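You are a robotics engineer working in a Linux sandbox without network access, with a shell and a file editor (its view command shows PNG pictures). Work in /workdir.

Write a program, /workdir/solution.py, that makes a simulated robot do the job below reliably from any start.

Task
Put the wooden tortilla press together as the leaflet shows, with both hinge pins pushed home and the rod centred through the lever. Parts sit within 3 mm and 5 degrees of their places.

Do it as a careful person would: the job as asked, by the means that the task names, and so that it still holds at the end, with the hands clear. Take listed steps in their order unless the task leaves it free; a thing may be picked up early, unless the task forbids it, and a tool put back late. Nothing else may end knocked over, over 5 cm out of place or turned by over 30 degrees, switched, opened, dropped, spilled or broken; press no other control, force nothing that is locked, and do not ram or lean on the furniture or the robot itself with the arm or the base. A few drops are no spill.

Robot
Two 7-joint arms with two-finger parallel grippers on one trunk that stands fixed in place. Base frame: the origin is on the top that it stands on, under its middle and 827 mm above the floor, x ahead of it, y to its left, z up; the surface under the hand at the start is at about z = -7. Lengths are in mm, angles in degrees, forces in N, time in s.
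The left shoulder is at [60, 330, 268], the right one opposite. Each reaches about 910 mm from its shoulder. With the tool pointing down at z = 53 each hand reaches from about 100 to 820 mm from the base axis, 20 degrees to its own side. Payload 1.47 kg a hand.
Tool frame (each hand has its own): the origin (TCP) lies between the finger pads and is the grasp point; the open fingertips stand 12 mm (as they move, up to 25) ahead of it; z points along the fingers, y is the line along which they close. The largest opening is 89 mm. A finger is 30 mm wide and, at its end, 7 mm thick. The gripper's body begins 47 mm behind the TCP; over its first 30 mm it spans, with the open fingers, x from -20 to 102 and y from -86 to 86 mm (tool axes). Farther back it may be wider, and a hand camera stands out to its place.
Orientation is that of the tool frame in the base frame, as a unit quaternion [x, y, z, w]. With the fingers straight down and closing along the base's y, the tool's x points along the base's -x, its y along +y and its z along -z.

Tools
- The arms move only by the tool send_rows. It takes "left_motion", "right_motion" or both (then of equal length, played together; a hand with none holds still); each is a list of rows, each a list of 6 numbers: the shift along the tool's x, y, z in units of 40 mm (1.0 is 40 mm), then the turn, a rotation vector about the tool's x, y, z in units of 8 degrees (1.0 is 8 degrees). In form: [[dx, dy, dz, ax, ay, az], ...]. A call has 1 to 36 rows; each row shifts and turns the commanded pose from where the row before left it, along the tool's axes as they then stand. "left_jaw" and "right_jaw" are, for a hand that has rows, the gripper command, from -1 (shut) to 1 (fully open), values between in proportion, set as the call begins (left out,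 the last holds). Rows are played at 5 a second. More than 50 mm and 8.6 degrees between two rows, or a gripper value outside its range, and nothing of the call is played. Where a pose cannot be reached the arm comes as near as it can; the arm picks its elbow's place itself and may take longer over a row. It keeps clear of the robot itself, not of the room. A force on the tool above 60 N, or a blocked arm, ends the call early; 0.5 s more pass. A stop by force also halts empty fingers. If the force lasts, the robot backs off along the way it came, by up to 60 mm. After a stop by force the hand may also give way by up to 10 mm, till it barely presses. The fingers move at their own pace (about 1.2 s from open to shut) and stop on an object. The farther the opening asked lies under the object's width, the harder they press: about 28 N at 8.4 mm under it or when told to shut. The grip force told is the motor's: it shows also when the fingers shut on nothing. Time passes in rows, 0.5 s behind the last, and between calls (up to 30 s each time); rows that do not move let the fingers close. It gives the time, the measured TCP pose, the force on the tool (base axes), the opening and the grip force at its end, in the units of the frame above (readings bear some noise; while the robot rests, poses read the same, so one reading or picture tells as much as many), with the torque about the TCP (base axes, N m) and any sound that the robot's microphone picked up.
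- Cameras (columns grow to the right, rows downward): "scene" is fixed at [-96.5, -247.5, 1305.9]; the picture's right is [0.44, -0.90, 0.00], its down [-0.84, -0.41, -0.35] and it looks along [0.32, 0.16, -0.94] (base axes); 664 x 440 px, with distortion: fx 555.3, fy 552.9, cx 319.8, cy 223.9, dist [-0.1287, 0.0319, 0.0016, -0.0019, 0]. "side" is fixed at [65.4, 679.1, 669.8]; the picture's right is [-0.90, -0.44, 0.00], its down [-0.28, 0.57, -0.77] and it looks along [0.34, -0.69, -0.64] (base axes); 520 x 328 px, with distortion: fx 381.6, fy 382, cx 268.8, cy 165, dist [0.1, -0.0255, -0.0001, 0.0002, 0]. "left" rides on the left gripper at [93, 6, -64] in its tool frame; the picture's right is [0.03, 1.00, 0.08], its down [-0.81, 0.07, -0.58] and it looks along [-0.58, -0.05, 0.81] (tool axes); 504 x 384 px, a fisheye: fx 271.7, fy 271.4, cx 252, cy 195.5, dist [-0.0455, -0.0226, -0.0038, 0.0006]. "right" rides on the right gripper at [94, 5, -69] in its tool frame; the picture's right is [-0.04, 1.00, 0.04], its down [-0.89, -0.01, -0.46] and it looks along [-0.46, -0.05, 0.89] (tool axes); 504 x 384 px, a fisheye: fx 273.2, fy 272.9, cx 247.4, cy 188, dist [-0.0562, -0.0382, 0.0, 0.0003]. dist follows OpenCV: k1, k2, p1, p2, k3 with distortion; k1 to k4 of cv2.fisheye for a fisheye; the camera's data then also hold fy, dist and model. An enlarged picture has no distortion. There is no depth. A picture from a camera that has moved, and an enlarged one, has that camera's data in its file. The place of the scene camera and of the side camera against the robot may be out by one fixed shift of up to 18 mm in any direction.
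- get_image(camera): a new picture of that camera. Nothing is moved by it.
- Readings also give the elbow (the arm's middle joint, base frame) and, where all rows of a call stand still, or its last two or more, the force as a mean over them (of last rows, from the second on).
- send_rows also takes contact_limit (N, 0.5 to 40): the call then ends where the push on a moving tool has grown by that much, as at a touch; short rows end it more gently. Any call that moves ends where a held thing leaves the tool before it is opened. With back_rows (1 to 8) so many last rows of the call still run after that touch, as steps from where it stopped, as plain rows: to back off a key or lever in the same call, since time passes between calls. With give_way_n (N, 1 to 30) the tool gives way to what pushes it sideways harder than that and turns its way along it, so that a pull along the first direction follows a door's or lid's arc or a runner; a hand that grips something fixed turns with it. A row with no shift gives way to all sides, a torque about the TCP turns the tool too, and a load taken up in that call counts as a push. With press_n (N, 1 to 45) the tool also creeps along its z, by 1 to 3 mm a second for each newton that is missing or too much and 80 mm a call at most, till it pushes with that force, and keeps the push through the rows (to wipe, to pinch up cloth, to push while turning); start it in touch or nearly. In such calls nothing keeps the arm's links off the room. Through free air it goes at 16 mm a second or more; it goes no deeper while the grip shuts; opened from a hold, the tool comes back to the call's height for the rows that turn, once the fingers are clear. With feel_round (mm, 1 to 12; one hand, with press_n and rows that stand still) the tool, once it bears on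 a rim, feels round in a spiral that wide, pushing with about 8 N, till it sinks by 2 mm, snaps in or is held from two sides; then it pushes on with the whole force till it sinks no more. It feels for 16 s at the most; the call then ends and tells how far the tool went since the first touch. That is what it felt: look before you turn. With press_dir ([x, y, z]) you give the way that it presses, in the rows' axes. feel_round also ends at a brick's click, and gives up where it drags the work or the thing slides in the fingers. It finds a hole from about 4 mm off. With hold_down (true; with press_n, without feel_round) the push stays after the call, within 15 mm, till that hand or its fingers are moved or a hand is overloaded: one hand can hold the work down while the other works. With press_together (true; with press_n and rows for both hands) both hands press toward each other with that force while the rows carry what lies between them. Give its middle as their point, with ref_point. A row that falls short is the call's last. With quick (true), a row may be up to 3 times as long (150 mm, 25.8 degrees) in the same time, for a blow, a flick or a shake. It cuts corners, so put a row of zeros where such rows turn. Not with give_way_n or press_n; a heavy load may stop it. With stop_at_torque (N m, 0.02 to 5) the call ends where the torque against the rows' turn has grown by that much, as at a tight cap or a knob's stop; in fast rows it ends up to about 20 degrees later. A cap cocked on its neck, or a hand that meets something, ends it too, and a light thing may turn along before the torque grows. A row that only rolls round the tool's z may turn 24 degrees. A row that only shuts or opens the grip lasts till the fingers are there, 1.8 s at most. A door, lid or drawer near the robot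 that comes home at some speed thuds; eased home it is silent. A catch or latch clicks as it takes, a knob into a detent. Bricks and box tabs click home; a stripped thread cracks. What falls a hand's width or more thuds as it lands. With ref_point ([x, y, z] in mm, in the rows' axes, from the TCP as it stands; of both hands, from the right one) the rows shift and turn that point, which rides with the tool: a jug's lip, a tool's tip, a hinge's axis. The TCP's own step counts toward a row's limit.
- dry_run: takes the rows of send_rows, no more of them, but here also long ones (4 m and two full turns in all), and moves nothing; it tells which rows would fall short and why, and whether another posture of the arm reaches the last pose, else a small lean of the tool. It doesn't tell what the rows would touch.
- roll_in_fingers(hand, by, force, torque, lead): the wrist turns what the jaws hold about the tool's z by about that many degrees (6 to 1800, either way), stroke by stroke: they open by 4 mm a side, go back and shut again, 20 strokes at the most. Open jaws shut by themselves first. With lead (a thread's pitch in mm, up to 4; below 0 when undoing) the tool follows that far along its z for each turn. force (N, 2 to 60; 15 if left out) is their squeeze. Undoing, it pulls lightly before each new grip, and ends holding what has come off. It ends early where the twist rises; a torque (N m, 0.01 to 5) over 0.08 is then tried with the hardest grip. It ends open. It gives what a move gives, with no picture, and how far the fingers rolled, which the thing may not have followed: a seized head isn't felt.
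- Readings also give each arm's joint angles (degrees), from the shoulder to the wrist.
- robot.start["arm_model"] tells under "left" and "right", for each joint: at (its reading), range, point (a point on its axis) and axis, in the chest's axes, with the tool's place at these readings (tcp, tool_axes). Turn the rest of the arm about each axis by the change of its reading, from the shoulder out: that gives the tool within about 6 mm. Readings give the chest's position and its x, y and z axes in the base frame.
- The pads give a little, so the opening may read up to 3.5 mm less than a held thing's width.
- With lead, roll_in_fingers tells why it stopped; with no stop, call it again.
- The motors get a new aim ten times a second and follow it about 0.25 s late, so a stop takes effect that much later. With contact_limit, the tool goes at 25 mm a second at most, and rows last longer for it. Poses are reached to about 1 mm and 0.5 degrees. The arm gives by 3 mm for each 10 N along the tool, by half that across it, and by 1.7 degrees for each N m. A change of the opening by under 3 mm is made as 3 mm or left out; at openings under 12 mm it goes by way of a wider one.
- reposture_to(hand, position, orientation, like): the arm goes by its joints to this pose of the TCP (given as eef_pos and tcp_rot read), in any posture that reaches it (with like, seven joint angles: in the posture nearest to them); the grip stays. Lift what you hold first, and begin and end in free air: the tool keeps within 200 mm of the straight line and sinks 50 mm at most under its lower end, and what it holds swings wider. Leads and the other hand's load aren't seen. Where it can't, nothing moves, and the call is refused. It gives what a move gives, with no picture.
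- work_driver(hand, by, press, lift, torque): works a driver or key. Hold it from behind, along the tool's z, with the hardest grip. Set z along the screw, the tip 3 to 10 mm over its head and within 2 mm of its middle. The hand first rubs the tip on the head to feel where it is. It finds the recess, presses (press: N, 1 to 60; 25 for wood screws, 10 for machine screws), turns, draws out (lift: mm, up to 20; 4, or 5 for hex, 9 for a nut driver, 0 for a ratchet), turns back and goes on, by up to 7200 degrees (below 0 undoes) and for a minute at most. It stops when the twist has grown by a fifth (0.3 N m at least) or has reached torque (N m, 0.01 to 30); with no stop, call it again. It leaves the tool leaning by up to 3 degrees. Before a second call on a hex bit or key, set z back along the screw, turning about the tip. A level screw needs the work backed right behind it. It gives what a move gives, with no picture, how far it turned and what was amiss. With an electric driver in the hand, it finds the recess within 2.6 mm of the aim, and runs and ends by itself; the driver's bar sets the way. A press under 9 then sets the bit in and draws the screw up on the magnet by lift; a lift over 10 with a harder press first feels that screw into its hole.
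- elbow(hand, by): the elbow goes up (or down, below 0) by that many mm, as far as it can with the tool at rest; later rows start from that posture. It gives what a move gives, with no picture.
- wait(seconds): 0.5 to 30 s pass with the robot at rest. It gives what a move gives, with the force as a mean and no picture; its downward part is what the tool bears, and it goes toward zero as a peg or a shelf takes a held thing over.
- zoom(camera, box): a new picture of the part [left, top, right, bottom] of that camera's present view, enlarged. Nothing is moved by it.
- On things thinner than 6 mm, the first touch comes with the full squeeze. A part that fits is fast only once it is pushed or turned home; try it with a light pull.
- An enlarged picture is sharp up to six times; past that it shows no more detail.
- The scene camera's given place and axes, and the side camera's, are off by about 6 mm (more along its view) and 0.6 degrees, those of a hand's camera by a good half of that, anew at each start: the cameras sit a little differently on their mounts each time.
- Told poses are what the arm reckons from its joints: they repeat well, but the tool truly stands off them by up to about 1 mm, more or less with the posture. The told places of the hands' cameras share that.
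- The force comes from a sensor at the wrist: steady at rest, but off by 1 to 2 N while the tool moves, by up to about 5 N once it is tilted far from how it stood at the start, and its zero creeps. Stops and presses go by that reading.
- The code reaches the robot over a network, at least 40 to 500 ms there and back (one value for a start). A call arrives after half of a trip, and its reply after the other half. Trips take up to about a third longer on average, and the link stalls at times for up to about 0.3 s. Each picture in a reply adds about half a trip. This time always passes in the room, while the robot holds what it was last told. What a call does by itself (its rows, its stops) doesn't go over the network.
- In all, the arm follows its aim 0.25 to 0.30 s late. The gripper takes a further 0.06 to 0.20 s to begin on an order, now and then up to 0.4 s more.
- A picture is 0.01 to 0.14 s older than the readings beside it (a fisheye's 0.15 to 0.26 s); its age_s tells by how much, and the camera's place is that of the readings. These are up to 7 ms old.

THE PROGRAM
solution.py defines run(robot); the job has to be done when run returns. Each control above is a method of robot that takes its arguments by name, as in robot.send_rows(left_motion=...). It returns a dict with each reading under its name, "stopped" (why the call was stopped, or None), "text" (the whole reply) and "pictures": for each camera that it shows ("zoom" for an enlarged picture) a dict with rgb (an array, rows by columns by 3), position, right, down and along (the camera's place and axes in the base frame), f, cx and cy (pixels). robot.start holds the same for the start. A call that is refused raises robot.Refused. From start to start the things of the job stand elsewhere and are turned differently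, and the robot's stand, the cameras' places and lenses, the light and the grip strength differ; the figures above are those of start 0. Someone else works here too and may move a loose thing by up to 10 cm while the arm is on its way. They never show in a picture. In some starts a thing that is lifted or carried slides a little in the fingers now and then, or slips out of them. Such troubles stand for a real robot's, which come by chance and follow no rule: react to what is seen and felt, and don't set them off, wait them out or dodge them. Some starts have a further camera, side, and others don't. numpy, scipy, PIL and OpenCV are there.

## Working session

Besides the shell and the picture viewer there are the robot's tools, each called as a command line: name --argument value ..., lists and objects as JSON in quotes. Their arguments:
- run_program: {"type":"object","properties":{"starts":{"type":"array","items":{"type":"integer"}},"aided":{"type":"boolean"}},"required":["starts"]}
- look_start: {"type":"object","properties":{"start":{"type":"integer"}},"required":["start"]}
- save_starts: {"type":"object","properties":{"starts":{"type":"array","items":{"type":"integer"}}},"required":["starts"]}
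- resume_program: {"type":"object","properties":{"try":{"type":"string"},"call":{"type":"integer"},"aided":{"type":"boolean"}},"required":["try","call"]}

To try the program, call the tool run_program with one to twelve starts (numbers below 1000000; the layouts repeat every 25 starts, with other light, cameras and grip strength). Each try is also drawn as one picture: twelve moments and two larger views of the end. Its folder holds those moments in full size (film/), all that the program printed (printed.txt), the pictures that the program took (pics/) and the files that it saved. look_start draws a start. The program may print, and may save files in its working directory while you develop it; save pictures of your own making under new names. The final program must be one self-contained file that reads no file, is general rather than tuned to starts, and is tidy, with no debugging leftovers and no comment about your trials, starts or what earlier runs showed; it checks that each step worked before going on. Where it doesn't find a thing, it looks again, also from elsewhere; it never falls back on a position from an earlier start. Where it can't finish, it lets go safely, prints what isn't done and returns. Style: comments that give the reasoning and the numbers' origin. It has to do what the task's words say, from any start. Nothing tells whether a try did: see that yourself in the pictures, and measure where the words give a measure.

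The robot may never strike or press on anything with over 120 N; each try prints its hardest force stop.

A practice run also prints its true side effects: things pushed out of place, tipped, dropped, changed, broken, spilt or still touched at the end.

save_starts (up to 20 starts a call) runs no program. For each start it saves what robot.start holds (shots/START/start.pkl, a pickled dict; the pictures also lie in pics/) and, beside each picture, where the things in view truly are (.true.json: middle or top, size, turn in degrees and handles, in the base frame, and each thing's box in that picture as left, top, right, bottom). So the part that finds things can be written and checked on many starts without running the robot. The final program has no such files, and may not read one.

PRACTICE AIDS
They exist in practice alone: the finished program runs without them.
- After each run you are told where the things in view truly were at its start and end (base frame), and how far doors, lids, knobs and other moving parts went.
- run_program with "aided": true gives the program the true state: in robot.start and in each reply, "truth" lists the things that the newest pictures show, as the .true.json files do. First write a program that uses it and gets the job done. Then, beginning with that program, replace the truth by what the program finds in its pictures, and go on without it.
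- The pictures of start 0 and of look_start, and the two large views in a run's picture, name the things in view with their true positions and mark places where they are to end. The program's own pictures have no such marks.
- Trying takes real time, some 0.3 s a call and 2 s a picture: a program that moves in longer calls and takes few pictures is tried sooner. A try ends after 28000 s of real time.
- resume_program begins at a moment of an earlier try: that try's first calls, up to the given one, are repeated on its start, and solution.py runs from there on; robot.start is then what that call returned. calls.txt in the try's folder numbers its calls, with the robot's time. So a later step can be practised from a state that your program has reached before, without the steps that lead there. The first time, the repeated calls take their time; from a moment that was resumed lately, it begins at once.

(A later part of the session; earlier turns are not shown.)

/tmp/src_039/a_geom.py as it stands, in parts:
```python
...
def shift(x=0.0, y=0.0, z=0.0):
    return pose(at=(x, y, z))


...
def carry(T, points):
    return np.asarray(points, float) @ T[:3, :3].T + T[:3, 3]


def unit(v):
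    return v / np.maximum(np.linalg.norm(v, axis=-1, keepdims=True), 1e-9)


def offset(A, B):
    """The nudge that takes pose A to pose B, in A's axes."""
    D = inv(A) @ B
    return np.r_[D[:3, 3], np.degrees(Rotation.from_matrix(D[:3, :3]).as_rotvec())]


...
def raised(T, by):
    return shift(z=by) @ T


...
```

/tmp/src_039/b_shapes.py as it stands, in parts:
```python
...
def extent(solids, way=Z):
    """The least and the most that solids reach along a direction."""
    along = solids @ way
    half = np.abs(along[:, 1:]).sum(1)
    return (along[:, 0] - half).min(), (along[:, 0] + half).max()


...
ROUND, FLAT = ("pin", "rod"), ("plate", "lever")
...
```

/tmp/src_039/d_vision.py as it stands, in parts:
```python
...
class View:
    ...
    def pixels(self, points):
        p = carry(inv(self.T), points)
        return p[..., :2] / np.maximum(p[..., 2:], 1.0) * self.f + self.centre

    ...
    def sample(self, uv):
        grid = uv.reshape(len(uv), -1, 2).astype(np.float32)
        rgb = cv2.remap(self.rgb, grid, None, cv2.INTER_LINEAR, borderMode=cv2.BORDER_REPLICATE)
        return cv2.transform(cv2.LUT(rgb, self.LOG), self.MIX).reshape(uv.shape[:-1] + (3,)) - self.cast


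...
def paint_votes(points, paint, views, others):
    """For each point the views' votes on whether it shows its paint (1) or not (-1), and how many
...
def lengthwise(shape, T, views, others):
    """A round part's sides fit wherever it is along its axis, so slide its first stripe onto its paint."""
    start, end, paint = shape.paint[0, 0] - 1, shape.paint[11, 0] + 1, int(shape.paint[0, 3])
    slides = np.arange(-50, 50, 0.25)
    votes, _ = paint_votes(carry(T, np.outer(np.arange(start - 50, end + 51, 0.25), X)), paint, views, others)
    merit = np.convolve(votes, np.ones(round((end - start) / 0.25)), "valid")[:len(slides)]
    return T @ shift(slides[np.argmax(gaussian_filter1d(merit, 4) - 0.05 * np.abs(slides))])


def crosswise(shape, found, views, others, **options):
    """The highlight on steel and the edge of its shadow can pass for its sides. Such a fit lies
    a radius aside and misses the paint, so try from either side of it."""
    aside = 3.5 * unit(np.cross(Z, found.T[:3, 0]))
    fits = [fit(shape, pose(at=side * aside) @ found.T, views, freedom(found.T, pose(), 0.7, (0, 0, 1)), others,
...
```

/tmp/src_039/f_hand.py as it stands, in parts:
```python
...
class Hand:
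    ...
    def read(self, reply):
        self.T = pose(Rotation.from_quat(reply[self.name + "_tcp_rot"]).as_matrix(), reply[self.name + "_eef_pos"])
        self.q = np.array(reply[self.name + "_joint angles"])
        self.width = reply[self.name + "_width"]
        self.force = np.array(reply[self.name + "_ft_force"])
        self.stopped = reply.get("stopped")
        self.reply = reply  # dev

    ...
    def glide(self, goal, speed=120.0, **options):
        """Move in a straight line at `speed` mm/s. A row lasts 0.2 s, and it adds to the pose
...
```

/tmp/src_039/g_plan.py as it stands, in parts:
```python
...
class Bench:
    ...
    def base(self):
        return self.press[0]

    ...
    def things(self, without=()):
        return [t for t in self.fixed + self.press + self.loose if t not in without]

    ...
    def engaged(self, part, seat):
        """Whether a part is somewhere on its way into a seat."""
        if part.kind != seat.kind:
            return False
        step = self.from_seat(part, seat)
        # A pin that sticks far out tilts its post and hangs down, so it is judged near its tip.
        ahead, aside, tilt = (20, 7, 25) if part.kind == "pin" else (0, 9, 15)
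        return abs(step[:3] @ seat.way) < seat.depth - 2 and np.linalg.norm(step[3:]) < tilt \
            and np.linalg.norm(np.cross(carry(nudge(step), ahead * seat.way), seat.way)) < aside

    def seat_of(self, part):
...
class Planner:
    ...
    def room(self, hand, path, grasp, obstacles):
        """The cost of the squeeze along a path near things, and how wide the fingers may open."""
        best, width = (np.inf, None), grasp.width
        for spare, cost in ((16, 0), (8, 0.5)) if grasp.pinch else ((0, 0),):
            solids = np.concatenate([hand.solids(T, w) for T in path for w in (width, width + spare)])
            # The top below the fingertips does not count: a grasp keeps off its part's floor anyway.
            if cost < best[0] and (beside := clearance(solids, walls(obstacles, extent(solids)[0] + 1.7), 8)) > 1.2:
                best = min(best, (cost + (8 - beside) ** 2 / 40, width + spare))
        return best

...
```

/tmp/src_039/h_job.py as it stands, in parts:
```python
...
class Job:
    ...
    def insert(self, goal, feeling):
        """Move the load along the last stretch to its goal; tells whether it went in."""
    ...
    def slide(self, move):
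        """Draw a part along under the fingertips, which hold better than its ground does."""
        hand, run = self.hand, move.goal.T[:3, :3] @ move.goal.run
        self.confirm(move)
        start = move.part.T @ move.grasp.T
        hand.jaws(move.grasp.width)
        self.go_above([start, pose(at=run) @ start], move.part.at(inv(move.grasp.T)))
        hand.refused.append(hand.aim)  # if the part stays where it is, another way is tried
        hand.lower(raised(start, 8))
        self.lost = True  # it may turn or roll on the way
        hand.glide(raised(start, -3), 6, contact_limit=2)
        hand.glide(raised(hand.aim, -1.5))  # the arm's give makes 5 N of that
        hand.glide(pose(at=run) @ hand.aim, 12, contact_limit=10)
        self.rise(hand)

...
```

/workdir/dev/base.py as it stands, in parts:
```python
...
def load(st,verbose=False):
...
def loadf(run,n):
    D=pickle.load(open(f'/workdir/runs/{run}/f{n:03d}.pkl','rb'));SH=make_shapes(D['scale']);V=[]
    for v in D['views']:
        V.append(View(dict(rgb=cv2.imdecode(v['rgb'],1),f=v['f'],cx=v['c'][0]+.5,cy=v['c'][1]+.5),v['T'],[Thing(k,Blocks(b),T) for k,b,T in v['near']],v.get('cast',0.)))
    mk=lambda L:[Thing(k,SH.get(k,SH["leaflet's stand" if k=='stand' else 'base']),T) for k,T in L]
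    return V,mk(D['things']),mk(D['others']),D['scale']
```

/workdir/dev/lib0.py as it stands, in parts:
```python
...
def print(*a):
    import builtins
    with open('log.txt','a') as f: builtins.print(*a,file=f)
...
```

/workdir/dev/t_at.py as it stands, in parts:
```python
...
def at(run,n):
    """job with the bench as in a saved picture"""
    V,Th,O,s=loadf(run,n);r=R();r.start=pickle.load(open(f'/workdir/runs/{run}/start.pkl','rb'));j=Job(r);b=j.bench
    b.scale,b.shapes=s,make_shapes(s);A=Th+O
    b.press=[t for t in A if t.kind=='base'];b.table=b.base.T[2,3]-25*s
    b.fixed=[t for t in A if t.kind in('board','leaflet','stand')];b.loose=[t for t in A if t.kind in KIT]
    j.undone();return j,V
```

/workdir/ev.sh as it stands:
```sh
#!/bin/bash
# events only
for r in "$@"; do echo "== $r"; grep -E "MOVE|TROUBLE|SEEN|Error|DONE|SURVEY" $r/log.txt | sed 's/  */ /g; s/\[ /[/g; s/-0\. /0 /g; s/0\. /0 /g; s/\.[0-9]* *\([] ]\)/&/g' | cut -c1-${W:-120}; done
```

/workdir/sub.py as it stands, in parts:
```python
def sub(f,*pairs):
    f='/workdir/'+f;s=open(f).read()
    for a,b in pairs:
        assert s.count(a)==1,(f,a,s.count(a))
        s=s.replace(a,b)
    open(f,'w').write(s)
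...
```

```bash
cd /workdir && sed -n 215,334p src/b_shapes.py; grep -n "lengthwise" src/*.py; ls runs | tail -40; ls runs/039_start120 | head -20
```

```text
            lines = np.c_[carry(thing.T, lines[:, :3]), lines[:, 3:] @ thing.T[:3, :3].T]
            found.append(lines[~hidden(lines[:, :3], eye, [t for t in self.things if t is not thing])])
        return np.vstack(found)


def hidden(points, eye, things):
    """Which points some things hide. The sight lines begin 2 mm toward the eye, or a
    thing's own support would hide its foot."""
    lifted = points + 2 * unit(eye - points)
    found = np.zeros(len(points), bool)
    for thing in things:
        found |= thing.hides(lifted, eye)
    return found


RED, GREY = 0, 1
ROUND, FLAT = ("pin", "rod"), ("plate", "lever")
CRADLES = np.array([280, -130, 14])  # the middle of the rod in its cradles, on the board


@functools.cache
def make_shapes(s):
    """The press's parts, measured in enlarged pictures. A kit's sizes all go with one
    factor s (1 for a 270 mm base). In the finished press all parts have the base's axes:
    x across, y toward the hinge, z up. Each origin is the middle of the part's extent."""
    return {
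        "base": Joinery(s, [box(90, 135, 15)], mortises=[
            box((side * a, side * b), y, (15, 15)) for side in (-1, 1)
            for a, b, y in ((59.6, 76.4, (100.1, 120.9)), (16.3, 29.2, (-124.5, -99.4)))]),
        "short post": Joinery(s, [box(12, 17, (-6, 24)), box(8, 10, (-22, -6)), box(6, 8, (-24, -22))],
                              [(12, 0, 7.3, 4.6)]),
        "tall post": Joinery(s, [box(10, 17, (-28, 46)), box(6, 12, (-44, -28)), box(4, 10, (-46, -44))],
                             [(10, 0, 29.4, 4.6)]),
        "plate": Joinery(s, [box(80, (-104.5, 65), (-23, 1)), box(55, (65, 104.5), (-23, 1)),
                             box(60, (-34.5, -6.5), (1, 23))], [(55, 90.2, -9.7, 4.6)]),
        # The lever's bore counts fourfold, since it alone tells on which side the lever lies.
        "lever": Joinery(s, [box(11.5, (-123.5, 49), 11), box(10.7, (49, 122.7), 10.2)],
                         4 * [(11.5, -110, 0, 4.5)], stripes=[(RED, (0, 53, 10), (0, 119, 10))]),
        # A pin's red counts double, since its steel may mirror the wood.
        "pin": Turned(s, [(-32.8, 0), (-32.8, 5.9), (-31.9, 8), (-29.8, 8.85), (-15.6, 8.85), (-15.6, 3.92),
                          (29.8, 3.92), (32.8, 1.8), (32.8, 0)],
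                      [box((-32.8, -15.6), 9, 9), box((-15.6, 32.8), 4, 4)],
                      2 * [(RED, (-31.8, 0, 0), (-16.6, 0, 0))] + [(GREY, (-10, 0, 0), (29, 0, 0))]),
        "rod": Turned(s, [(-47, 0), (-47, 1.8), (-44, 3.92), (44, 3.92), (47, 1.8), (47, 0)],
                      [box(47, 4, 4)], [(GREY, (-44, 0, 0), (44, 0, 0))]),
        # The board's top is its z = 0; on it are fixed four sockets and four cradles.
        "board": Joinery(s, [box(390, 165, (-10, 0))] + [
            box(wide, deep, (0, high)) + (x, y, 0) for xs, y, wide, deep, high in (
                ((240, 325), 115, 15.5, 17.5, 15), ((240, 325), 25, 13.5, 19.5, 15),
                ((250, 310), -130, 4, 11, 15), ((270,), -60, 4, 11, 10), ((-240,), 135, 4, 11, 10))
            for x in xs]),
        # An A3 sheet: x along its foot, y up its face.
        "leaflet": Joinery(1, [box(210, (0, 297), (-2, 0))], stripes=[
            (GREY, (side * 205, 5, 0), end) for side in (-1, 1) for end in ((0, 5, 0), (side * 205, 80, 0))]),
        "leaflet's stand": Blocks([box(210, (0, 297), (-130, 0))]),
    }


def upright(kind, T):
    """A pose, rolled about the part's axis as far as that makes no difference, so that its z points upward."""
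    if kind == "lever":
        return max(T, T @ turn(Y, 180), key=lambda rolled: rolled[2, 2] - rolled[2, 0])
    return T @ turn(X, np.degrees(np.arctan2(-T[2, 1], T[2, 2]))) if kind in ROUND else T


def resting_poses(kind, shape, every=False):
    """How a part can lie on the plane z = 0, up to a turn about z. Poses that only differ
    by the part's symmetry are left out unless `every` is set."""
    if kind == "pin":  # on its head's rim and its tip
        return [shift(z=0.8 * shape.profile[:, 1].max()) @ turn(Y, 6.2)]
    turns = [pose()] + [turn(Y, 90)] * (kind == "lever")
    if "post" in kind:
        turns += [turn(X, 180)] + [turn(axis, by) for axis in (X, Y) for by in (90, -90)[:1 + every]]
    return [raised(T, -extent(placed(T, shape.boxes))[0]) for T in turns]


def leaning_poses(kind, shape):
    """How a part that has fallen against something can stand on the plane z = 0: tilted from
    its resting poses, in steps that lift one end by 20 mm."""
    for rest in resting_poses(kind, shape):
        tilts = []
        for axis, way in ((X, Y), (Y, X)):
            step = min(25, np.degrees(20 / np.ptp(extent(placed(rest, shape.boxes), way))))
            most = 5 * (way is X) if kind in ROUND else min(3, int(45 / step))
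            tilts.append([turn(axis, k * step) for k in range(-most, most + 1)])
        for roll, pitch in itertools.product(*tilts):
            yield raised(pitch @ roll @ rest, -extent(placed(pitch @ roll @ rest, shape.boxes))[0])


def fingertip(width):
    """How far the fingertips stand ahead of the TCP: they swing on 52 mm links that are
    upright at an opening of 20 mm."""
    return 25.3 - 52 + np.sqrt(52 ** 2 - (width / 2 - 10) ** 2)


def finger_boxes(width):
    """Pads, their backing, and the links up to the gripper's body, in the tool frame."""
    w, tip = width / 2, fingertip(width)
    return np.array([b for side in (-1, 1) for b in (
        box(15.3, (side * w, side * (w + 7.5)), (tip - 39, tip)),
        box(8, (side * w, side * (w + 15)), (tip - 45, tip - 9)),
        box(14, (side * w, side * (w + 17)), (tip - 75, tip - 39)),
        box(8, (side * w, side * (w + 28)), (tip - 80, tip - 46)),
        box(8, (side * w, side * min(w + 51, 87)), (tip - 90, tip - 56)))])


def gripper_in_sight(T, width):
    """What a hand's camera can see of its own gripper."""
    return Thing("gripper", Blocks([*(finger_boxes(width) + [[-0.7], [0.7]]), box((-20, 32), 51, (-90, -46))]), T)


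def open_finger_outline(width):
    """The open fingers' silhouette as a hand camera sees it (tool frame), fitted once
    together with views of the base from many sides."""
    def at(x, y, z, side):
        return x, side * (width / 2 + y), z
    return Lines([(at(*a, side), at(*b, side)) for side in (-1, 1) for a, b in (
        ((15, 7.77, 8.5), (15, 7.77, 1.5)), ((6.88, 14.82, -1.5), (6.88, 14.82, -17.5)),
        ((10, 0.86, 12.18), (-10, 0.86, 12.18)), ((-16.36, 0.86, 7.5), (-16.36, 0.86, -12.5)),
        ((14.18, 2.4, 11.66), (14.18, 7.2, 11.66)))])
src/d_vision.py:215:def lengthwise(shape, T, views, others):
src/e_detect.py:205:            seats = [lengthwise(shape, T @ shift(x), self.views, bench.things()) for T in seats for x in (-40, 40)]
src/h_job.py:174:            slid = attempt(lengthwise(part.shape, found.T, views, others), 1.0 if part.kind == "rod" else 3.0)
src/h_job.py:179:                T = self.bench.lodged(part.kind, lengthwise(part.shape, T, views, others), seat)
src/h_job.py:276:            guesses = [lengthwise(part.shape, T, views, bench.things([part])) if part.kind in ROUND else T]
034_start85
034_start86
035_start0
036_start100
036_start101
036_start102
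036_start103
036_start104
036_start105
036_start106
036_start107
036_start108
036_start109
036_start110
036_start111
037_start12
037_start13
037_start14
037_start15
037_start16
037_start17
038_start13
038_start18
038_start19
038_start20
038_start21
038_start22
038_start23
038_start24
039_start112
039_start113
039_start115
039_start117
039_start120
039_start121
039_start122
039_start127
039_start129
039_start136
039_start147
calls.txt
f001.pkl
f002.pkl
f002_press.jpg
f003.pkl
f003_refit.jpg
f004.pkl
f004_refit.jpg
f005.pkl
f005_hand.jpg
f006.pkl
f006_press.jpg
f007.pkl
f007_hand.jpg
f008.pkl
f008_press.jpg
f009.pkl
f009_press.jpg
f010.pkl
f010_refit.jpg
```

```bash
cd /workdir && cat > /tmp/lw.py <<'EOF'
exec(open('/workdir/dev/base.py').read())
old=lengthwise
def new(shape, T, views, others, thr=0.15):
    start, end, paint = shape.paint[0, 0] - 1, shape.paint[11, 0] + 1, int(shape.paint[0, 3])
    slides, axis = np.arange(-50, 50, 0.25), carry(T, np.outer(np.arange(start - 50, end + 51, 0.25), X))
    votes = np.zeros(len(axis))
    for view in views:
        across = shape.boxes[0, 1, 1] * unit(np.cross(T[:3, 0], T[:3, 3] - view.T[:3, 3]))
        colours = view.sample(view.pixels(np.array([axis + by * across for by in (-1.8, 1.8, -0.5, 0, 0.5)])))
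        stands_out = np.linalg.norm(colours[2:, None] - colours[:2], axis=3).min(1).max(0) > thr
        vote, _ = paint_votes(axis, paint, [view], others)
        votes += np.where(stands_out, vote, -np.abs(vote))
    merit = np.convolve(votes, np.ones(round((end - start) / 0.25)), "valid")[:len(slides)]
    return T @ shift(slides[np.argmax(gaussian_filter1d(merit, 4) - 0.05 * np.abs(slides))])
import re
res=[]
for run in sorted(os.listdir('/workdir/runs')):
    if run[:3] not in ('036','037','038','039'): continue
    for f in sorted(glob.glob(f'/workdir/runs/{run}/f*_refit.jpg')):
        n=int(os.path.basename(f)[1:4])
        try:
            D=pickle.load(open(f'/workdir/runs/{run}/f{n:03d}.pkl','rb'))
        except Exception: continue
        if D['things'][0][0] not in ROUND: continue
        V,Th,O,s=loadf(run,n);t=Th[0]
        a=offset(t.T,old(t.shape,t.T,V,O))[0];b=offset(t.T,new(t.shape,t.T,V,O))[0];c=offset(t.T,new(t.shape,t.T,V,O,0.25))[0]
        res.append((t.kind,a,b,c))
        if max(abs(a),abs(b),abs(c))>2.5: print(run,n,t.kind,len(V),a.round(1),b.round(1),c.round(1))
for k in ROUND:
    r=np.array([x[1:] for x in res if x[0]==k]);print(k,len(r),np.median(np.abs(r),0),np.percentile(np.abs(r),90,axis=0),np.percentile(np.abs(r),98,axis=0))
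EOF
time python /tmp/lw.py
```

```text
036_start100 91 rod 2 -2.5 -2.5 -2.5
036_start102 99 pin 4 -3.5 -3.5 -3.5
036_start103 100 pin 4 -4.0 -4.0 -4.0
036_start106 74 pin 3 -2.8 -2.8 -2.8
036_start107 40 pin 2 4.7 4.7 4.7
036_start107 42 pin 2 6.5 6.5 6.5
036_start107 43 pin 2 -49.8 -49.8 -49.8
036_start107 50 pin 2 -7.3 -7.3 -7.3
036_start109 115 pin 4 -3.2 -3.2 -3.2
036_start110 44 pin 2 3.3 3.3 3.3
036_start110 86 rod 2 2.7 2.7 2.7
036_start110 93 pin 4 15.0 15.0 15.0
036_start111 101 pin 4 -3.8 -3.8 -3.8
037_start12 101 pin 4 -4.0 -4.0 -4.0
037_start14 94 pin 4 -3.5 -3.5 -3.5
037_start15 98 pin 4 -4.0 -4.0 -4.0
037_start16 94 rod 2 -4.0 -4.0 -4.0
037_start16 102 pin 4 -2.8 -2.8 -2.8
037_start16 113 pin 4 -2.7 -2.7 -2.7
038_start13 57 pin 4 -4.8 -4.8 -4.8
038_start13 86 pin 4 -4.8 -4.8 -4.8
038_start13 145 pin 4 -2.7 -2.7 -2.7
038_start18 89 pin 4 -4.5 -4.5 -4.5
038_start22 112 rod 2 2.5 2.5 2.5
038_start24 92 pin 4 -5.2 -5.2 -5.2
039_start112 106 pin 4 -3.5 -3.5 -3.5
039_start113 90 pin 4 -5.8 -5.8 -5.8
039_start115 108 pin 4 -4.5 -4.5 -4.5
039_start117 113 pin 4 -4.0 -4.0 -4.0
039_start120 102 rod 2 -0.0 30.5 30.7
039_start120 104 rod 2 -0.3 30.0 30.3
039_start120 105 rod 3 -0.8 30.3 30.5
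039_start120 119 pin 4 -4.5 -4.5 -4.5
039_start120 176 pin 4 -4.5 -4.5 -4.5
039_start121 102 pin 4 -2.8 -2.8 -2.8
039_start122 52 pin 3 -4.2 -4.2 -4.2
039_start122 114 pin 4 -3.8 -3.8 -3.8
039_start129 96 pin 4 -3.8 -3.8 -3.8
039_start136 102 pin 4 -3.5 -3.5 -3.5
039_start147 64 pin 4 -3.2 -3.2 -3.2
pin 475 [0.75 0.75 0.75] [2.25 2.25 2.25] [4.5 4.5 4.5]
rod 187 [0.5  0.5  0.25] [2. 2. 2.] [2.32 3.1  3.1 ]
real	0m50.917s
user	0m39.726s
sys	0m2.463s
```

```bash
cd /workdir && python - <<'EOF'
import sys; sys.path.insert(0,'/workdir')
from sub import *
sub('src/d_vision.py',('''    """A round part's sides fit wherever it is along its axis, so slide its first stripe onto its paint."""
    start, end, paint = shape.paint[0, 0] - 1, shape.paint[11, 0] + 1, int(shape.paint[0, 3])
    slides = np.arange(-50, 50, 0.25)
    votes, _ = paint_votes(carry(T, np.outer(np.arange(start - 50, end + 51, 0.25), X)), paint, views, others)
''','''    """A round part's sides fit wherever it is along its axis, so slide its first stripe onto its paint.
    Pale wood can pass for steel, so paint counts only where it stands out from what is on either side."""
    start, end, paint = shape.paint[0, 0] - 1, shape.paint[11, 0] + 1, int(shape.paint[0, 3])
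    slides, axis = np.arange(-50, 50, 0.25), carry(T, np.outer(np.arange(start - 50, end + 51, 0.25), X))
    votes = np.zeros(len(axis))
    for view in views:
        across = shape.boxes[0, 1, 1] * unit(np.cross(T[:3, 0], T[:3, 3] - view.T[:3, 3]))
        colours = view.sample(view.pixels(np.array([axis + by * across for by in (-1.8, 1.8, -0.5, 0, 0.5)])))
        stands_out = np.linalg.norm(colours[2:, None] - colours[:2], axis=3).min(1).max(0) > 0.2
        vote, _ = paint_votes(axis, paint, [view], others)
        votes += np.where(stands_out, vote, -np.abs(vote))
'''))
sub('src/g_plan.py',('''        ahead, aside, tilt = (20, 7, 25) if part.kind == "pin" else (0, 9, 15)
        return abs(step[:3] @ seat.way) < seat.depth - 2 and np.linalg.norm(step[3:]) < tilt \\
''','''        ahead, aside, tilt = (20, 7, 25) if part.kind == "pin" else (0, 9, 15)
        beyond = 15 if part.kind in ROUND else -2  # nothing but the bore could hold a part up there
        return abs(step[:3] @ seat.way) < seat.depth + beyond and np.linalg.norm(step[3:]) < tilt \\
'''),
('extent(solids)[0] + 1.7), 8)','extent(solids)[0] + 2), 8)'))
sub('src/h_job.py',('''        hand.glide(raised(hand.aim, -1.5))  # the arm's give makes 5 N of that''','''        hand.glide(raised(hand.aim, -2.5))  # the arm's give makes about 5 N of that'''))
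EOF
cat /tmp/q4.py; cat /tmp/q9.py; cat dev/t_at.py; W=150 bash ev.sh runs/039_start147 | tail -40
```

```text
exec(open('/workdir/dev/t_at.py').read())
j,V=at('038_start22',int(sys.argv[1]));b=j.bench
for t in list(b.loose):
    if b.seat_of(t): b.loose.remove(t);b.press.append(t)
for h in j.hands: h.q=h.parked.copy()
seats=list(j.undone().values())[0];p=[t for t in b.loose if t.kind=='pin'][0];print(p.T[:3,3])
for k in range(6):
    t=time.time()
    try: m=Planner(b,seats).next_move()
    except Trouble as e: print(e);break
    T=p.T@m.grasp.T;S=m.hand.solids(T,m.opening or m.grasp.width);ob=b.solids([p])
    print(m.hand.name,round(m.cost,1),'grasp',round(m.grasp.cost,1),round(m.grasp.width),m.opening,'lean',round(lean(T)),m.grasp.T[:3,3],m.grasp.T[:3,2],bool(m.goal.seat),m.goal.T[:3,3],'clear',round(clearance(S,ob),1),round(time.time()-t),'s')
    m.hand.refused.append(b.aloft(m.hand,T,p.at(inv(m.grasp.T))))
exec(open('/tmp/q8.py').read().split("\nif __name__")[0])
for c in [(3,'short post',[470.63,-26.79,21.1],[-.13,-.99],[0,1,0]),(2,'tall post',[502.75,66.12,9.7],[-1,-.04],[0,-1,0]),(10,'pin',[333.05,-100.83,14.98],[.97,-.24],[0,0,1]),(8,'tall post',[538.29,109.04,15.11],[1,-.05],[0,1,0]),(6,'short post',[306.37,155.81,37.51],[-.11,-.99],[0,-1,0]),(10,'short post',[357.73,-102.25,24.81],[-.16,-.99],[0,-1,0])]:
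    j,b,part,seats=case(*c);s='';t=time.time()
    for n in range(7):
        if not j.empty(seats): break
        try: m=Planner(b,j.empty(seats)).next_move()
        except Trouble as e: s+='X';break
        s+='a' if m.part is not part else ('m' if m.goal.seat else 's') if m.grasp.pinch else 'p' if m.goal.seat else 'D'
        m.part.T=upright(m.part.kind,m.goal.T)
    print(c[:2],s,round(time.time()-t),flush=True)
exec(open('/workdir/dev/base.py').read())
note=lambda *a:0
class R: pass
def at(run,n):
    """job with the bench as in a saved picture"""
    V,Th,O,s=loadf(run,n);r=R();r.start=pickle.load(open(f'/workdir/runs/{run}/start.pkl','rb'));j=Job(r);b=j.bench
    b.scale,b.shapes=s,make_shapes(s);A=Th+O
    b.press=[t for t in A if t.kind=='base'];b.table=b.base.T[2,3]-25*s
    b.fixed=[t for t in A if t.kind in('board','leaflet','stand')];b.loose=[t for t in A if t.kind in KIT]
    j.undone();return j,V
1292 TROUBLE Trouble('the pin lies otherwise than thought')
1318 MOVE pin left 4.48 [574.84 128.07 33.13] -> [503.49 27.13 42.57] True lean 9 17 [-20.82 -2.95 22.41] [-0.97 0.03 -0.26] 33.0856
1459 SEEN pin [16.15 1.59 1.3 ]
1461 MOVE pin left 0.85 [510.19 69.8 59.03] -> [500.9 8.36 43.45] True lean 0 0 [-45.93 0 17.33] [-1. 0 -0.] 0
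1557 SEEN pin [0.87 0 0.53]
1735 TROUBLE Lost('no hand can bring a pin to its place')
2024 SURVEY 2 missing []
2056 SEEN finally short post [0.73 0 0.12]
2057 SEEN finally short post [0.74 0 0.02]
2057 SEEN finally plate [0.74 0 0.42]
2058 SEEN finally pin [0.76 0.98 0.9 ]
2146 TROUBLE Lost('no hand can bring a pin to its place')
2435 SURVEY 2 missing []
3058 TROUBLE Lost('no hand can bring a pin to its place')
3238 SURVEY 2 missing ['pin']
3446 SURVEY 4 missing []
3492 TROUBLE Lost('no hand can bring a pin to its place')
3694 SURVEY 2 missing ['pin']
3896 SURVEY 4 missing []
3921 SEEN finally short post [0.46 0 0.71]
3921 SEEN finally short post [1.15 0 0.27]
3922 SEEN finally plate [0.36 0 0.63]
3922 SEEN finally pin [0.65 0 0.1 ]
3996 TROUBLE Lost('no hand can bring a pin to its place')
4171 SURVEY 2 missing []
4486 TROUBLE Lost('no hand can bring a pin to its place')
4660 SURVEY 2 missing ['pin']
4857 SURVEY 4 missing []
4913 TROUBLE Lost('no hand can bring a pin to its place')
5090 SURVEY 2 missing ['pin']
5288 SURVEY 4 missing []
5313 SEEN finally short post [0.71 0 0.02]
5313 SEEN finally short post [0.82 0 0.08]
5314 SEEN finally plate [0.82 0 0.46]
5314 SEEN finally pin [1.07 0 0.36]
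5364 TROUBLE Lost('no hand can bring a pin to its place')
5534 SURVEY 2 missing ['pin']
5730 SURVEY 4 missing []
6053 TROUBLE Lost('no hand can bring a pin to its place')
6075 DONE ['hinge pins pushed home', 'tall posts in the close-set mortises', 'lever between the tall posts', 'rod centred through the lever']
```

```bash
cd /workdir && W=170 bash ev.sh runs/039_start147 | head -24; ls runs/039_start147/*.jpg | xargs -n1 basename | tr '\n' ' '; echo; W=170 bash ev.sh runs/038_start22 | head -30
```

```text
== runs/039_start147
 173 SURVEY 2 missing []
 174 MOVE short post right 0.52 [552.1 -147.49 40.55] -> [501.25 11.52 36.04] True lean 0 0 [0 0 25.06] [0 -1. -0.] 38.7808
 256 SEEN short post [0.28 0 0.07]
 257 MOVE short post right 1.4 [396.89 -396.47 50.99] -> [484.53 -116.35 35.85] True lean 15 15 [0 3.7 25.68] [0 0.97 -0.26] 38.7808
 335 SEEN short post [0.71 0 0.2 ]
 335 MOVE plate right 1.54 [350.3 187.24 52.42] -> [408.08 -40.39 52.52] True lean 0 0 [0 -19.46 29.15] [-1. 0 -0.] 42.5776
 379 TROUBLE Lost('a part slipped out of the fingers')
 845 SURVEY 2 missing []
 845 MOVE plate left 1.68 [349.9 185.78 52.85] -> [407.39 -40.88 51.93] True lean 0 0 [0 -19.46 29.15] [1. 0 -0.] 42.5776
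 955 SEEN plate [0.92 0 0.33]
1011 MOVE pin left 4.24 [547.29 125.05 30.13] -> [502.72 25.29 42.75] True lean 6 0 [-16.81 0 20.28] [-1. 0 -0.] 33.0856
1063 TROUBLE Lost('a part slipped out of the fingers')
1233 SURVEY 2 missing []
1254 MOVE pin right 4.1 [554.44 123.07 31.76] -> [484. -113.15 42.75] True lean 9 15 [-37.63 0 18.9 ] [0.97 0 0.26] 33.0856
1292 TROUBLE Trouble('the pin lies otherwise than thought')
1318 MOVE pin left 4.48 [574.84 128.07 33.13] -> [503.49 27.13 42.57] True lean 9 17 [-20.82 -2.95 22.41] [-0.97 0.03 -0.26] 33.0856
1459 SEEN pin [16.15 1.59 1.3 ]
1461 MOVE pin left 0.85 [510.19 69.8 59.03] -> [500.9 8.36 43.45] True lean 0 0 [-45.93 0 17.33] [-1. 0 -0.] 0
1557 SEEN pin [0.87 0 0.53]
1735 TROUBLE Lost('no hand can bring a pin to its place')
2024 SURVEY 2 missing []
2056 SEEN finally short post [0.73 0 0.12]
2057 SEEN finally short post [0.74 0 0.02]
f002_press.jpg f003_refit.jpg f004_refit.jpg f005_hand.jpg f006_press.jpg f007_hand.jpg f008_press.jpg f009_press.jpg f010_refit.jpg f011_press.jpg f012_refit.jpg f013_refit.jpg f014_hand.jpg f015_press.jpg f016_hand.jpg f017_press.jpg f018_press.jpg f019_refit.jpg f020_press.jpg f021_refit.jpg f022_refit.jpg f024_press.jpg f025_refit.jpg f026_refit.jpg f027_hand.jpg f028_press.jpg f029_hand.jpg f030_press.jpg f031_refit.jpg f032_press.jpg f033_refit.jpg f034_refit.jpg f036_press.jpg f037_refit.jpg f038_press.jpg f039_refit.jpg f040_refit.jpg f041_hand.jpg f042_press.jpg f043_hand.jpg f044_press.jpg f045_press.jpg f046_refit.jpg f047_press.jpg f048_refit.jpg f050_press.jpg f051_refit.jpg f052_refit.jpg f053_refit.jpg f054_refit.jpg f060_press.jpg f061_refit.jpg f062_refit.jpg f063_refit.jpg f064_refit.jpg f070_press.jpg f071_refit.jpg f072_refit.jpg f073_refit.jpg f074_refit.jpg 
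== runs/038_start22
 288 SURVEY 2 missing []
 289 MOVE short post right 0.63 [550.98 -146.95 40.42] -> [500.41 12.13 36.39] True lean 0 0 [0 0 25.04] [0 1. -0.] 38.7616
 377 SEEN short post [0.19 0 0.02]
 378 MOVE short post right 1.01 [395.93 -395.55 50.72] -> [483.7 -115.77 36.05] True lean 15 15 [0 3.7 25.69] [0 0.97 -0.26] 38.7616
 411 TROUBLE Lost('the fingers missed the short post')
 719 SURVEY 2 missing []
 720 MOVE short post right 4.28 [442.7 -337.06 37.1 ] -> [482.79 -115.6 36.31] True lean 42 30 [-12.52 0 26.56] [0.87 0 0.5 ] 48.2456
 808 SEEN short post [0.43 0 0.01]
 808 MOVE plate right 1.09 [348.85 188.17 52.62] -> [407.17 -39.4 52.88] True lean 0 0 [0 -19.44 29.15] [-1. 0 -0.] 42.5552
 876 SEEN plate [0.63 0 0.11]
 883 MOVE pin right 3.0 [530.76 111.92 31.37] -> [483.83 -111.92 42.8 ] True lean 9 15 [-37.62 0 18.91] [0.97 0 0.26] 33.071200000000005
1012 SEEN pin [1.1 0 0.21]
1015 MOVE pin left 10.69 [185.5 -316.77 26.06] -> [502.45 28.09 43.16] True lean 22 24 [-19.42 10.03 24.21] [0.99 0.05 0.12] 25.0712
1057 TROUBLE Lost('the hand met something')
1182 SURVEY 2 missing []
1185 MOVE pin left 10.83 [185.79 -316.9 25.52] -> [502.26 27.96 43.15] True lean 22 24 [-19.42 10.03 24.21] [0.99 0.05 0.12] 25.0712
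1239 TROUBLE Lost('the hand met something')
1372 SURVEY 2 missing []
1375 MOVE pin left 11.08 [185.66 -317.16 25.41] -> [502.24 27.81 43.15] True lean 22 11 [-19.42 10.03 24.21] [0.99 0.05 0.12] 25.0712
1432 TROUBLE Lost('the hand met something')
1562 SURVEY 2 missing []
1595 SEEN finally short post [0.74 0 0.03]
1596 SEEN finally short post [1.22 0 0.09]
1597 SEEN finally plate [0.78 0 0.15]
1597 SEEN finally pin [0.91 1.28 0.34]
1613 MOVE pin left 3.23 [172.04 -310.01 38.59] -> [167.84 -298.27 -0.57] False lean 20 20 [-26.57 -3.88 36.5 ] [-0.05 0.94 -0.35] 0
1782 SURVEY 2 missing []
1798 MOVE pin left 4.0 [171.27 -311.51 38.13] -> [167.73 -299.81 -1.12] False lean 20 20 [-26.81 -3.89 36.5 ] [-0.02 0.94 -0.35] 0
1996 SURVEY 2 missing []
```

```bash
cd /workdir && ls runs/039_start147/film | head -20; cat > /tmp/q10.py <<'EOF'
exec(open('/workdir/dev/t_at.py').read())
j,V=at('039_start147',48);b=j.bench
for t in b.things(): print(t.kind,t.T[:3,3],t.T[:3,0])
print(b.table,[h.shoulder for h in j.hands])
EOF
python /tmp/q10.py; cat dev/v_at.py
```

```text
00_0s.png
01_72s.png
02_192s.png
03_297s.png
04_560s.png
05_851s.png
06_1135s.png
07_1463s.png
08_1836s.png
09_1950s.png
10_2200s.png
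11_2340s.png
board [398.05 -39.55   1.9 ] [-0.14 -0.99  0.  ]
leaflet [610.22  15.    -5.73] [-0.03 -1.   -0.  ]
stand [610.22  15.    -5.73] [-0.03 -1.   -0.  ]
base [388.62 -40.22  16.39] [-0.14 -0.99  0.  ]
short post [501.39   9.42  36.33] [-0.14 -0.99  0.  ]
short post [ 483.21 -118.06   36.33] [0.14 0.99 0.  ]
plate [407.33 -41.96  52.46] [-0.14 -0.99  0.  ]
pin [500.32   6.42  43.26] [-0.13 -0.99 -0.  ]
lever [ 371.27 -196.36   12.81] [-0.4  -0.92  0.  ]
pin [ 158.08 -330.63    1.55] [ 0.13 -0.99 -0.07]
rod [ 239.6  -281.38   17.03] [-0.14 -0.99 -0.04]
tall post [ 233.67 -196.8    46.24] [0.84 0.54 0.  ]
tall post [223.72 -43.51  36.36] [0.81 0.58 0.  ]
-7.336082942191599 [array([ 60.  , 330.02, 268.1 ]), array([  60.2 , -329.98,  268.1 ])]
exec(open('/workdir/dev/base.py').read())
def crops(V,p,r=45,things=(),others=(),most=8):
    ims=[]
    for v in V:
        if not v.shows(np.array([p]))[0]: continue
        u=v.pixels(np.array(p));h=int(r*v.f/np.linalg.norm(v.T[:3,3]-p));im=np.pad(overlay(v,things,others,2),((2*h,2*h),(2*h,2*h),(0,0)))
        x,y=(2*u).astype(int)+2*h;ims.append(cv2.resize(im[y-2*h:y+2*h,x-2*h:x+2*h],(250,250),interpolation=cv2.INTER_CUBIC))
    ims=ims[:most];ims+=[ims[0]*0]*(-len(ims)%4)
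    return np.vstack([np.hstack(ims[i:i+4]) for i in range(0,len(ims),4)])[...,::-1]
if __name__=='__main__':
    V,Th,O,s=loadf(sys.argv[1],int(sys.argv[2]));a=list(map(float,sys.argv[3:]))
    cv2.imwrite('v/a.jpg',crops(V,a[:3],*a[3:]))
```

```bash
cd /workdir && cat src/f_hand.py
```

```text
# ---------------------------------------------------------------------------
# One hand: its moves and its camera
# ---------------------------------------------------------------------------

class Trouble(Exception):
    """A step did not go as planned."""


class Lost(Trouble):
    """Something is not where it was thought to be."""


class NoWay(Trouble):
    """An arm cannot get somewhere."""


def rows_between(start, end, count):
    """Rows for a straight move; their units are 40 mm and 8 degrees. The robot rounds a row's
    shift to 0.1 mm, so each row makes up for the rounding of those before it."""
    whole, reached, rows = offset(start, end), pose(), []
    for k in range(1, count + 1):
        step = offset(reached, nudge(whole * k / count))
        step[:3] = step[:3].round(1)
        reached = reached @ nudge(step)
        rows.append((step / [40, 40, 40, 8, 8, 8]).tolist())
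    return rows


class Hand:
    OPEN = 89.0

    def __init__(self, robot, name):
        start = robot.start
        self.robot, self.name = robot, name
        self.arm = Arm(start["arm_model"][name], pose(np.array(start["chest axes"]).T, start["chest position"]))
        self.shoulder = self.arm.points[0]
        self.read(start)
        self.aim = self.T
        self.lens = start["pictures"][name]
        self.mount = inv(self.T) @ camera_pose(self.lens)
        self.told_mounts = [self.mount]
        self.calibrated, self.cast = False, 0.0
        self.load, self.load_width = None, 0.0  # the part in the fingers, posed in the tool frame
        self.refused = []  # tool poses that turned out to be of no use
        self.side = np.sign(self.shoulder[1])
        # Turned out and back so far that the shoulder's motor, which is on each arm's left, is out of the way.
        self.parked = np.array([15 * self.side - 145, -6, 0, 113, 0, 73, 0])
        x, y, z = self.mount[:3, 3]
        # Gripper body, cable box, camera, its bracket and wrist, each with about 4 mm to spare.
        self.body = np.array([box((-24, 35), 55, (-80, -45)), box((-37, 42), 55, (-160, -75)),
                              box((-59, -30), 22, (-122, -76)),
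                              box((x - 26, x + 25), (y - 26, y + 26), (z - 42, z + 9)),
                              box((30, x), (y - 22, y + 22), (-150, z - 20)), box(48, 48, (-310, -150))])

    def read(self, reply):
        self.T = pose(Rotation.from_quat(reply[self.name + "_tcp_rot"]).as_matrix(), reply[self.name + "_eef_pos"])
        self.q = np.array(reply[self.name + "_joint angles"])
        self.width = reply[self.name + "_width"]
        self.force = np.array(reply[self.name + "_ft_force"])
        self.stopped = reply.get("stopped")
        self.reply = reply  # dev

    def solids(self, T, width, load=None):
        solids = placed(T, np.r_[finger_boxes(width), self.body])
        return np.r_[solids, placed(T @ load.T, load.shape.boxes)] if load else solids

    def forearm(self, q):
        """Cubes that cover the wrist's knuckle and the forearm."""
        _, joints, _ = self.arm.forward(q)
        middles = np.linspace(joints[0, 5], joints[0, 3], 5)
        return placed(pose(), box(45, 45, 45) + middles[:, None])

    def bulk(self, postures, width=30):
        """The room that the arm takes in some postures: the gripper's solids, and balls (middle and
        radius) round its column, links and motor housings, sized by where the robot stops itself."""
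        tools, at, axis = self.arm.forward(postures)
        at, axis, tcp = at.swapaxes(0, 1), axis.swapaxes(0, 1), tools[:, :3, 3]
        links = [(at[j] - less * axis[j], at[j] + more * axis[j], 63)
                 for j, less, more in ((1, 45, 72), (3, 55, 55), (5, 35, 35))]
        links += [(at[1] * (1, 1, 0), at[1] - 125 * Z, 77), (at[1] - 100 * Z, at[1], 66), (at[1], at[2], 63),
                  ((at[1] + 2 * at[3]) / 3, at[3], 95), (at[3], at[5], 78),
                  (tcp - 320 * tools[:, :3, 2], tcp - 170 * tools[:, :3, 2], 62)]
        starts, ends, radii = zip(*links)
        balls = np.c_[np.linspace(starts, ends, 5, axis=2).reshape(-1, 3), np.repeat(radii, 5 * len(tools))]
        return balls, np.concatenate([self.solids(T, width)[:-1] for T in tools])

    def obey(self, reply, may_stop=False):
        """Take in a call's reply, and raise what was not meant to happen."""
        self.read(reply)
        if self.stopped:
            self.aim = self.T
        if self.load and self.width < self.load_width - 4:
            self.load = None
            note("SLIP at", self.T[:3, 3], self.width, self.stopped)  # dev
            # Take any push off, and open: a pin may be caught by its shaft, and would lift its post.
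            slacken, self.aim = rows_between(self.aim, self.T, 2), self.T
            self.send(slacken, self.load_width + 8)
            raise Lost("a part slipped out of the fingers")
        if self.stopped and not may_stop:
            raise Lost(self.stopped)

    def swing(self, q):
        """Go by the joints to a posture."""
        T = self.arm.tool_at(q)
        note("  swing", self.name, T[:3, 3].round(), q.round(), "from", self.q.round(), self.reply["time_s"])  # dev
        try:
            reply = self.robot.reposture_to(hand=self.name, position=T[:3, 3].tolist(), like=q.tolist(),
                                            orientation=Rotation.from_matrix(T[:3, :3]).as_quat().tolist())
        except self.robot.Refused as refusal:
            raise NoWay(str(refusal)) from None
        self.aim = T
        self.obey(reply)

    def reaches(self, path):
        """Whether the robot would pass some poses in straight lines from here."""
        rows = [row for start, end in zip([self.aim] + path, path) for row in rows_between(start, end, 6)]
        reply = self.robot.dry_run(**{self.name + "_motion": rows})
        if "short" in reply["text"]: note("  DRY", reply["text"][-150:])  # dev
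        return self.name + " hand would fall short" not in reply

    def send(self, rows, width=None, **options):
        jaw = {} if width is None else {self.name + "_jaw": float(np.clip(2 * width / self.OPEN - 1, -1, 1))}
        self.obey(self.robot.send_rows(**{self.name + "_motion": np.asarray(rows, float).tolist()}, **jaw, **options),
                  may_stop=bool(options))

    def glide(self, goal, speed=120.0, **options):
        """Move in a straight line at `speed` mm/s. A row lasts 0.2 s, and it adds to the pose
        last commanded, not to the one reached."""
        start, whole = self.aim, offset(self.aim, goal)
        count = int(np.clip(np.ceil(max(np.linalg.norm(whole[:3]) / (0.2 * speed),
                                        np.linalg.norm(whole[3:]) / 5)), 1, 36))
        self.aim = goal
        self.send(rows_between(start, goal, count), **options)
        if self.stopped:
            gone = offset(start, self.T)[:3] @ whole[:3] / max(whole[:3] @ whole[:3], 1e-6)
            self.aim = start @ nudge(whole * np.r_[[gone] * 3, [np.clip(gone, 0, 1)] * 3])
            aside = (self.T - self.aim)[:3, 3]  # by more than 1.5 mm, it has given way for good
            self.aim[:3, 3] += unit(aside) * max(0, np.linalg.norm(aside) - 1.5)
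        note("  glide", self.name[0], whole.round(1), "err", offset(goal, self.T).round(2), "F", self.force, "w", self.width, self.stopped and self.stopped[26:70], self.reply["time_s"])  # dev

    def lower(self, goal):
        """Go down gently, since something may have been moved into the way."""
        self.glide(goal, 25, contact_limit=6)
        if gap(self.T, goal)[0] > 3:
            raise Lost("the hand met something")

    def drive(self, goal, most):
        """Push on to a pose with at most about `most` N; gives by how much it fell short. The arm
        yields by a millimetre to every 1.5 N, sideways too, which would cant a pin in its bore.
        So the aim is led by what the readings lack, and taken back at the end. It also gives
        way to a push from the side, which would wedge the pin."""
        way, idle = unit(goal[:3, 3] - self.aim[:3, 3]), self.force
        for _ in range(30):
            lack, felt = goal[:3, 3] - self.T[:3, 3], self.force - idle
            short, spare = lack @ way, most + felt @ way
            if short < 0.5 or spare < 0:
                break
            aside = lack - short * way
            aside = unit(aside) * np.clip(np.linalg.norm(aside) - 0.6, 0, 0.7)  # poses scatter by 0.6 mm anyway
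            aside += (felt - (felt @ way) * way) / 4
            self.glide(pose(at=min(short, 8, 1.5 + spare / 2.5) * way + aside) @ self.aim, 14)
        self.glide(pose(at=-short * way) @ goal, 25)
        return short

    def coax(self, goal, spread):
        """Ease the rod on to a pose; tells whether it got there. Where it sticks, more force would only
        lever the tall posts out. So it touches lightly at places scattered within `spread` mm of its
        way (by the golden angle), which finds the bore and works the lever into line."""
        way = unit(goal[:3, 3] - self.aim[:3, 3])
        for k in range(14):
            end = pose(at=spread * np.sqrt(k / 13) * carry(turn(way, 137.5 * (k - 1)), -Z)) @ goal
            short = (end - self.aim)[:3, 3] @ way
            if k:
                self.glide(pose(at=-(short + 0.5) * way) @ end, 5)
            self.glide(end, 4, contact_limit=1.8 + k / 10)
            if (end - self.aim)[:3, 3] @ way < 1:
                return True
        return False

    def press(self, way, force, rows, **options):
        """Let the robot press along a direction of the base frame for some rows."""
        self.send(np.zeros((rows, 6)), press_n=force, press_dir=(way @ self.T[:3, :3]).tolist(), **options)
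        note("  press", self.name[0], force, options, offset(self.aim, self.T).round(1), "F", self.force, self.stopped and self.stopped[26:90], self.reply["time_s"])  # dev
        self.aim = self.T

    def jaws(self, width):
        if abs(width - self.width) > 1:
            self.send(np.zeros((1, 6)), width)
        note("  jaws", round(width, 1), self.width, self.reply[self.name + "_grip_force"], self.force, self.reply["time_s"])  # dev

    def rest(self):
        self.obey(self.robot.wait(seconds=0.5))

    def window(self, T, point, radius):
        """The box of the fisheye picture that shows a ball round a point, with the tool at T,
        and the share of it that is within the frame."""
        p = carry(inv(T @ self.mount), point)
        if p[2] < 30:
            return None, 0.0
        half = min(radius / p[2], 0.6)
        lens = self.lens
        K = np.array([[lens["f"], 0, lens["cx"]], [0, lens["fy"], lens["cy"]], [0, 0, 1]])
        corners = p[:2] / p[2] + half * np.array([[[-1.0, -1], [1, -1], [-1, 1], [1, 1]]])
        u, v = np.sort(cv2.fisheye.distortPoints(corners, K, np.array(lens["dist"], float))[0], axis=0).T
        wanted = np.array([[u[1], v[1]], [u[2], v[2]]])
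        within = np.clip(wanted, 0, lens["rgb"].shape[1::-1])
        return within.ravel().tolist(), np.diff(within, axis=0).prod() / max(np.diff(wanted, axis=0).prod(), 1)

    def zoom(self, point, radius):
        frame, share = self.window(self.T, point, radius)
        if share < 0.3:
            return None
        picture = self.robot.zoom(camera=self.name, box=frame)["pictures"]["zoom"]
        self.told_mounts.append(inv(self.T) @ camera_pose(picture))
        return picture

    def in_sight(self, T):
        """What hides things from the camera with the tool at T."""
        return [gripper_in_sight(T, self.width)] + ([self.load.at(T @ self.load.T)] if self.load else [])

    def views(self, point, radius):
        """A list with an enlarged view of a ball round a point; empty if that is out of sight."""
        picture = self.zoom(point, radius)
        if picture is None:
            return []
        # The camera's pose is told with more digits than the tool's, so it gives the tool's.
        told = np.mean(self.told_mounts, 0)
        tool = camera_pose(picture) @ inv(pose(Rotation.from_matrix(told[:3, :3]).as_matrix(), told[:3, 3]))
        return [View(picture, tool @ self.mount, self.in_sight(tool), self.cast)]

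    def calibrate(self):
        """The camera's told place is up to 9 mm out; the open fingers show where it really
        is, and their grey pads show its colour cast."""
        pictures = [self.zoom(carry(self.T, (0, side * 47, 0)), 33) for side in (-1, 1)]
        views = [View(p, self.mount) for p in pictures if p]
        outline = open_finger_outline(88.7)
        T = fit(outline, pose(), views, freedom(pose(), self.mount, (2.5, 2.5, 5), 0.3), tolerance=0.25).T
        T, score, *_ = fit(outline, T, views, freedom(pose(), self.mount, (0.5, 0.5, 1), 1), tolerance=0.2,
                           search=False)
        note("calibrate", self.name, round(score, 2), offset(self.mount, inv(T) @ self.mount))  # dev
        if score > 0.6:
            self.mount, self.calibrated = inv(T) @ self.mount, True
            pads = carry(T, list(itertools.product((-8, 0, 8), (-44.3, 44.3), (-15, -5, 5))))
            self.cast = np.median(np.vstack([v.sample(v.pixels(pads))[v.shows(pads)] for v in views]), 0) * (0, 1, 1)
```

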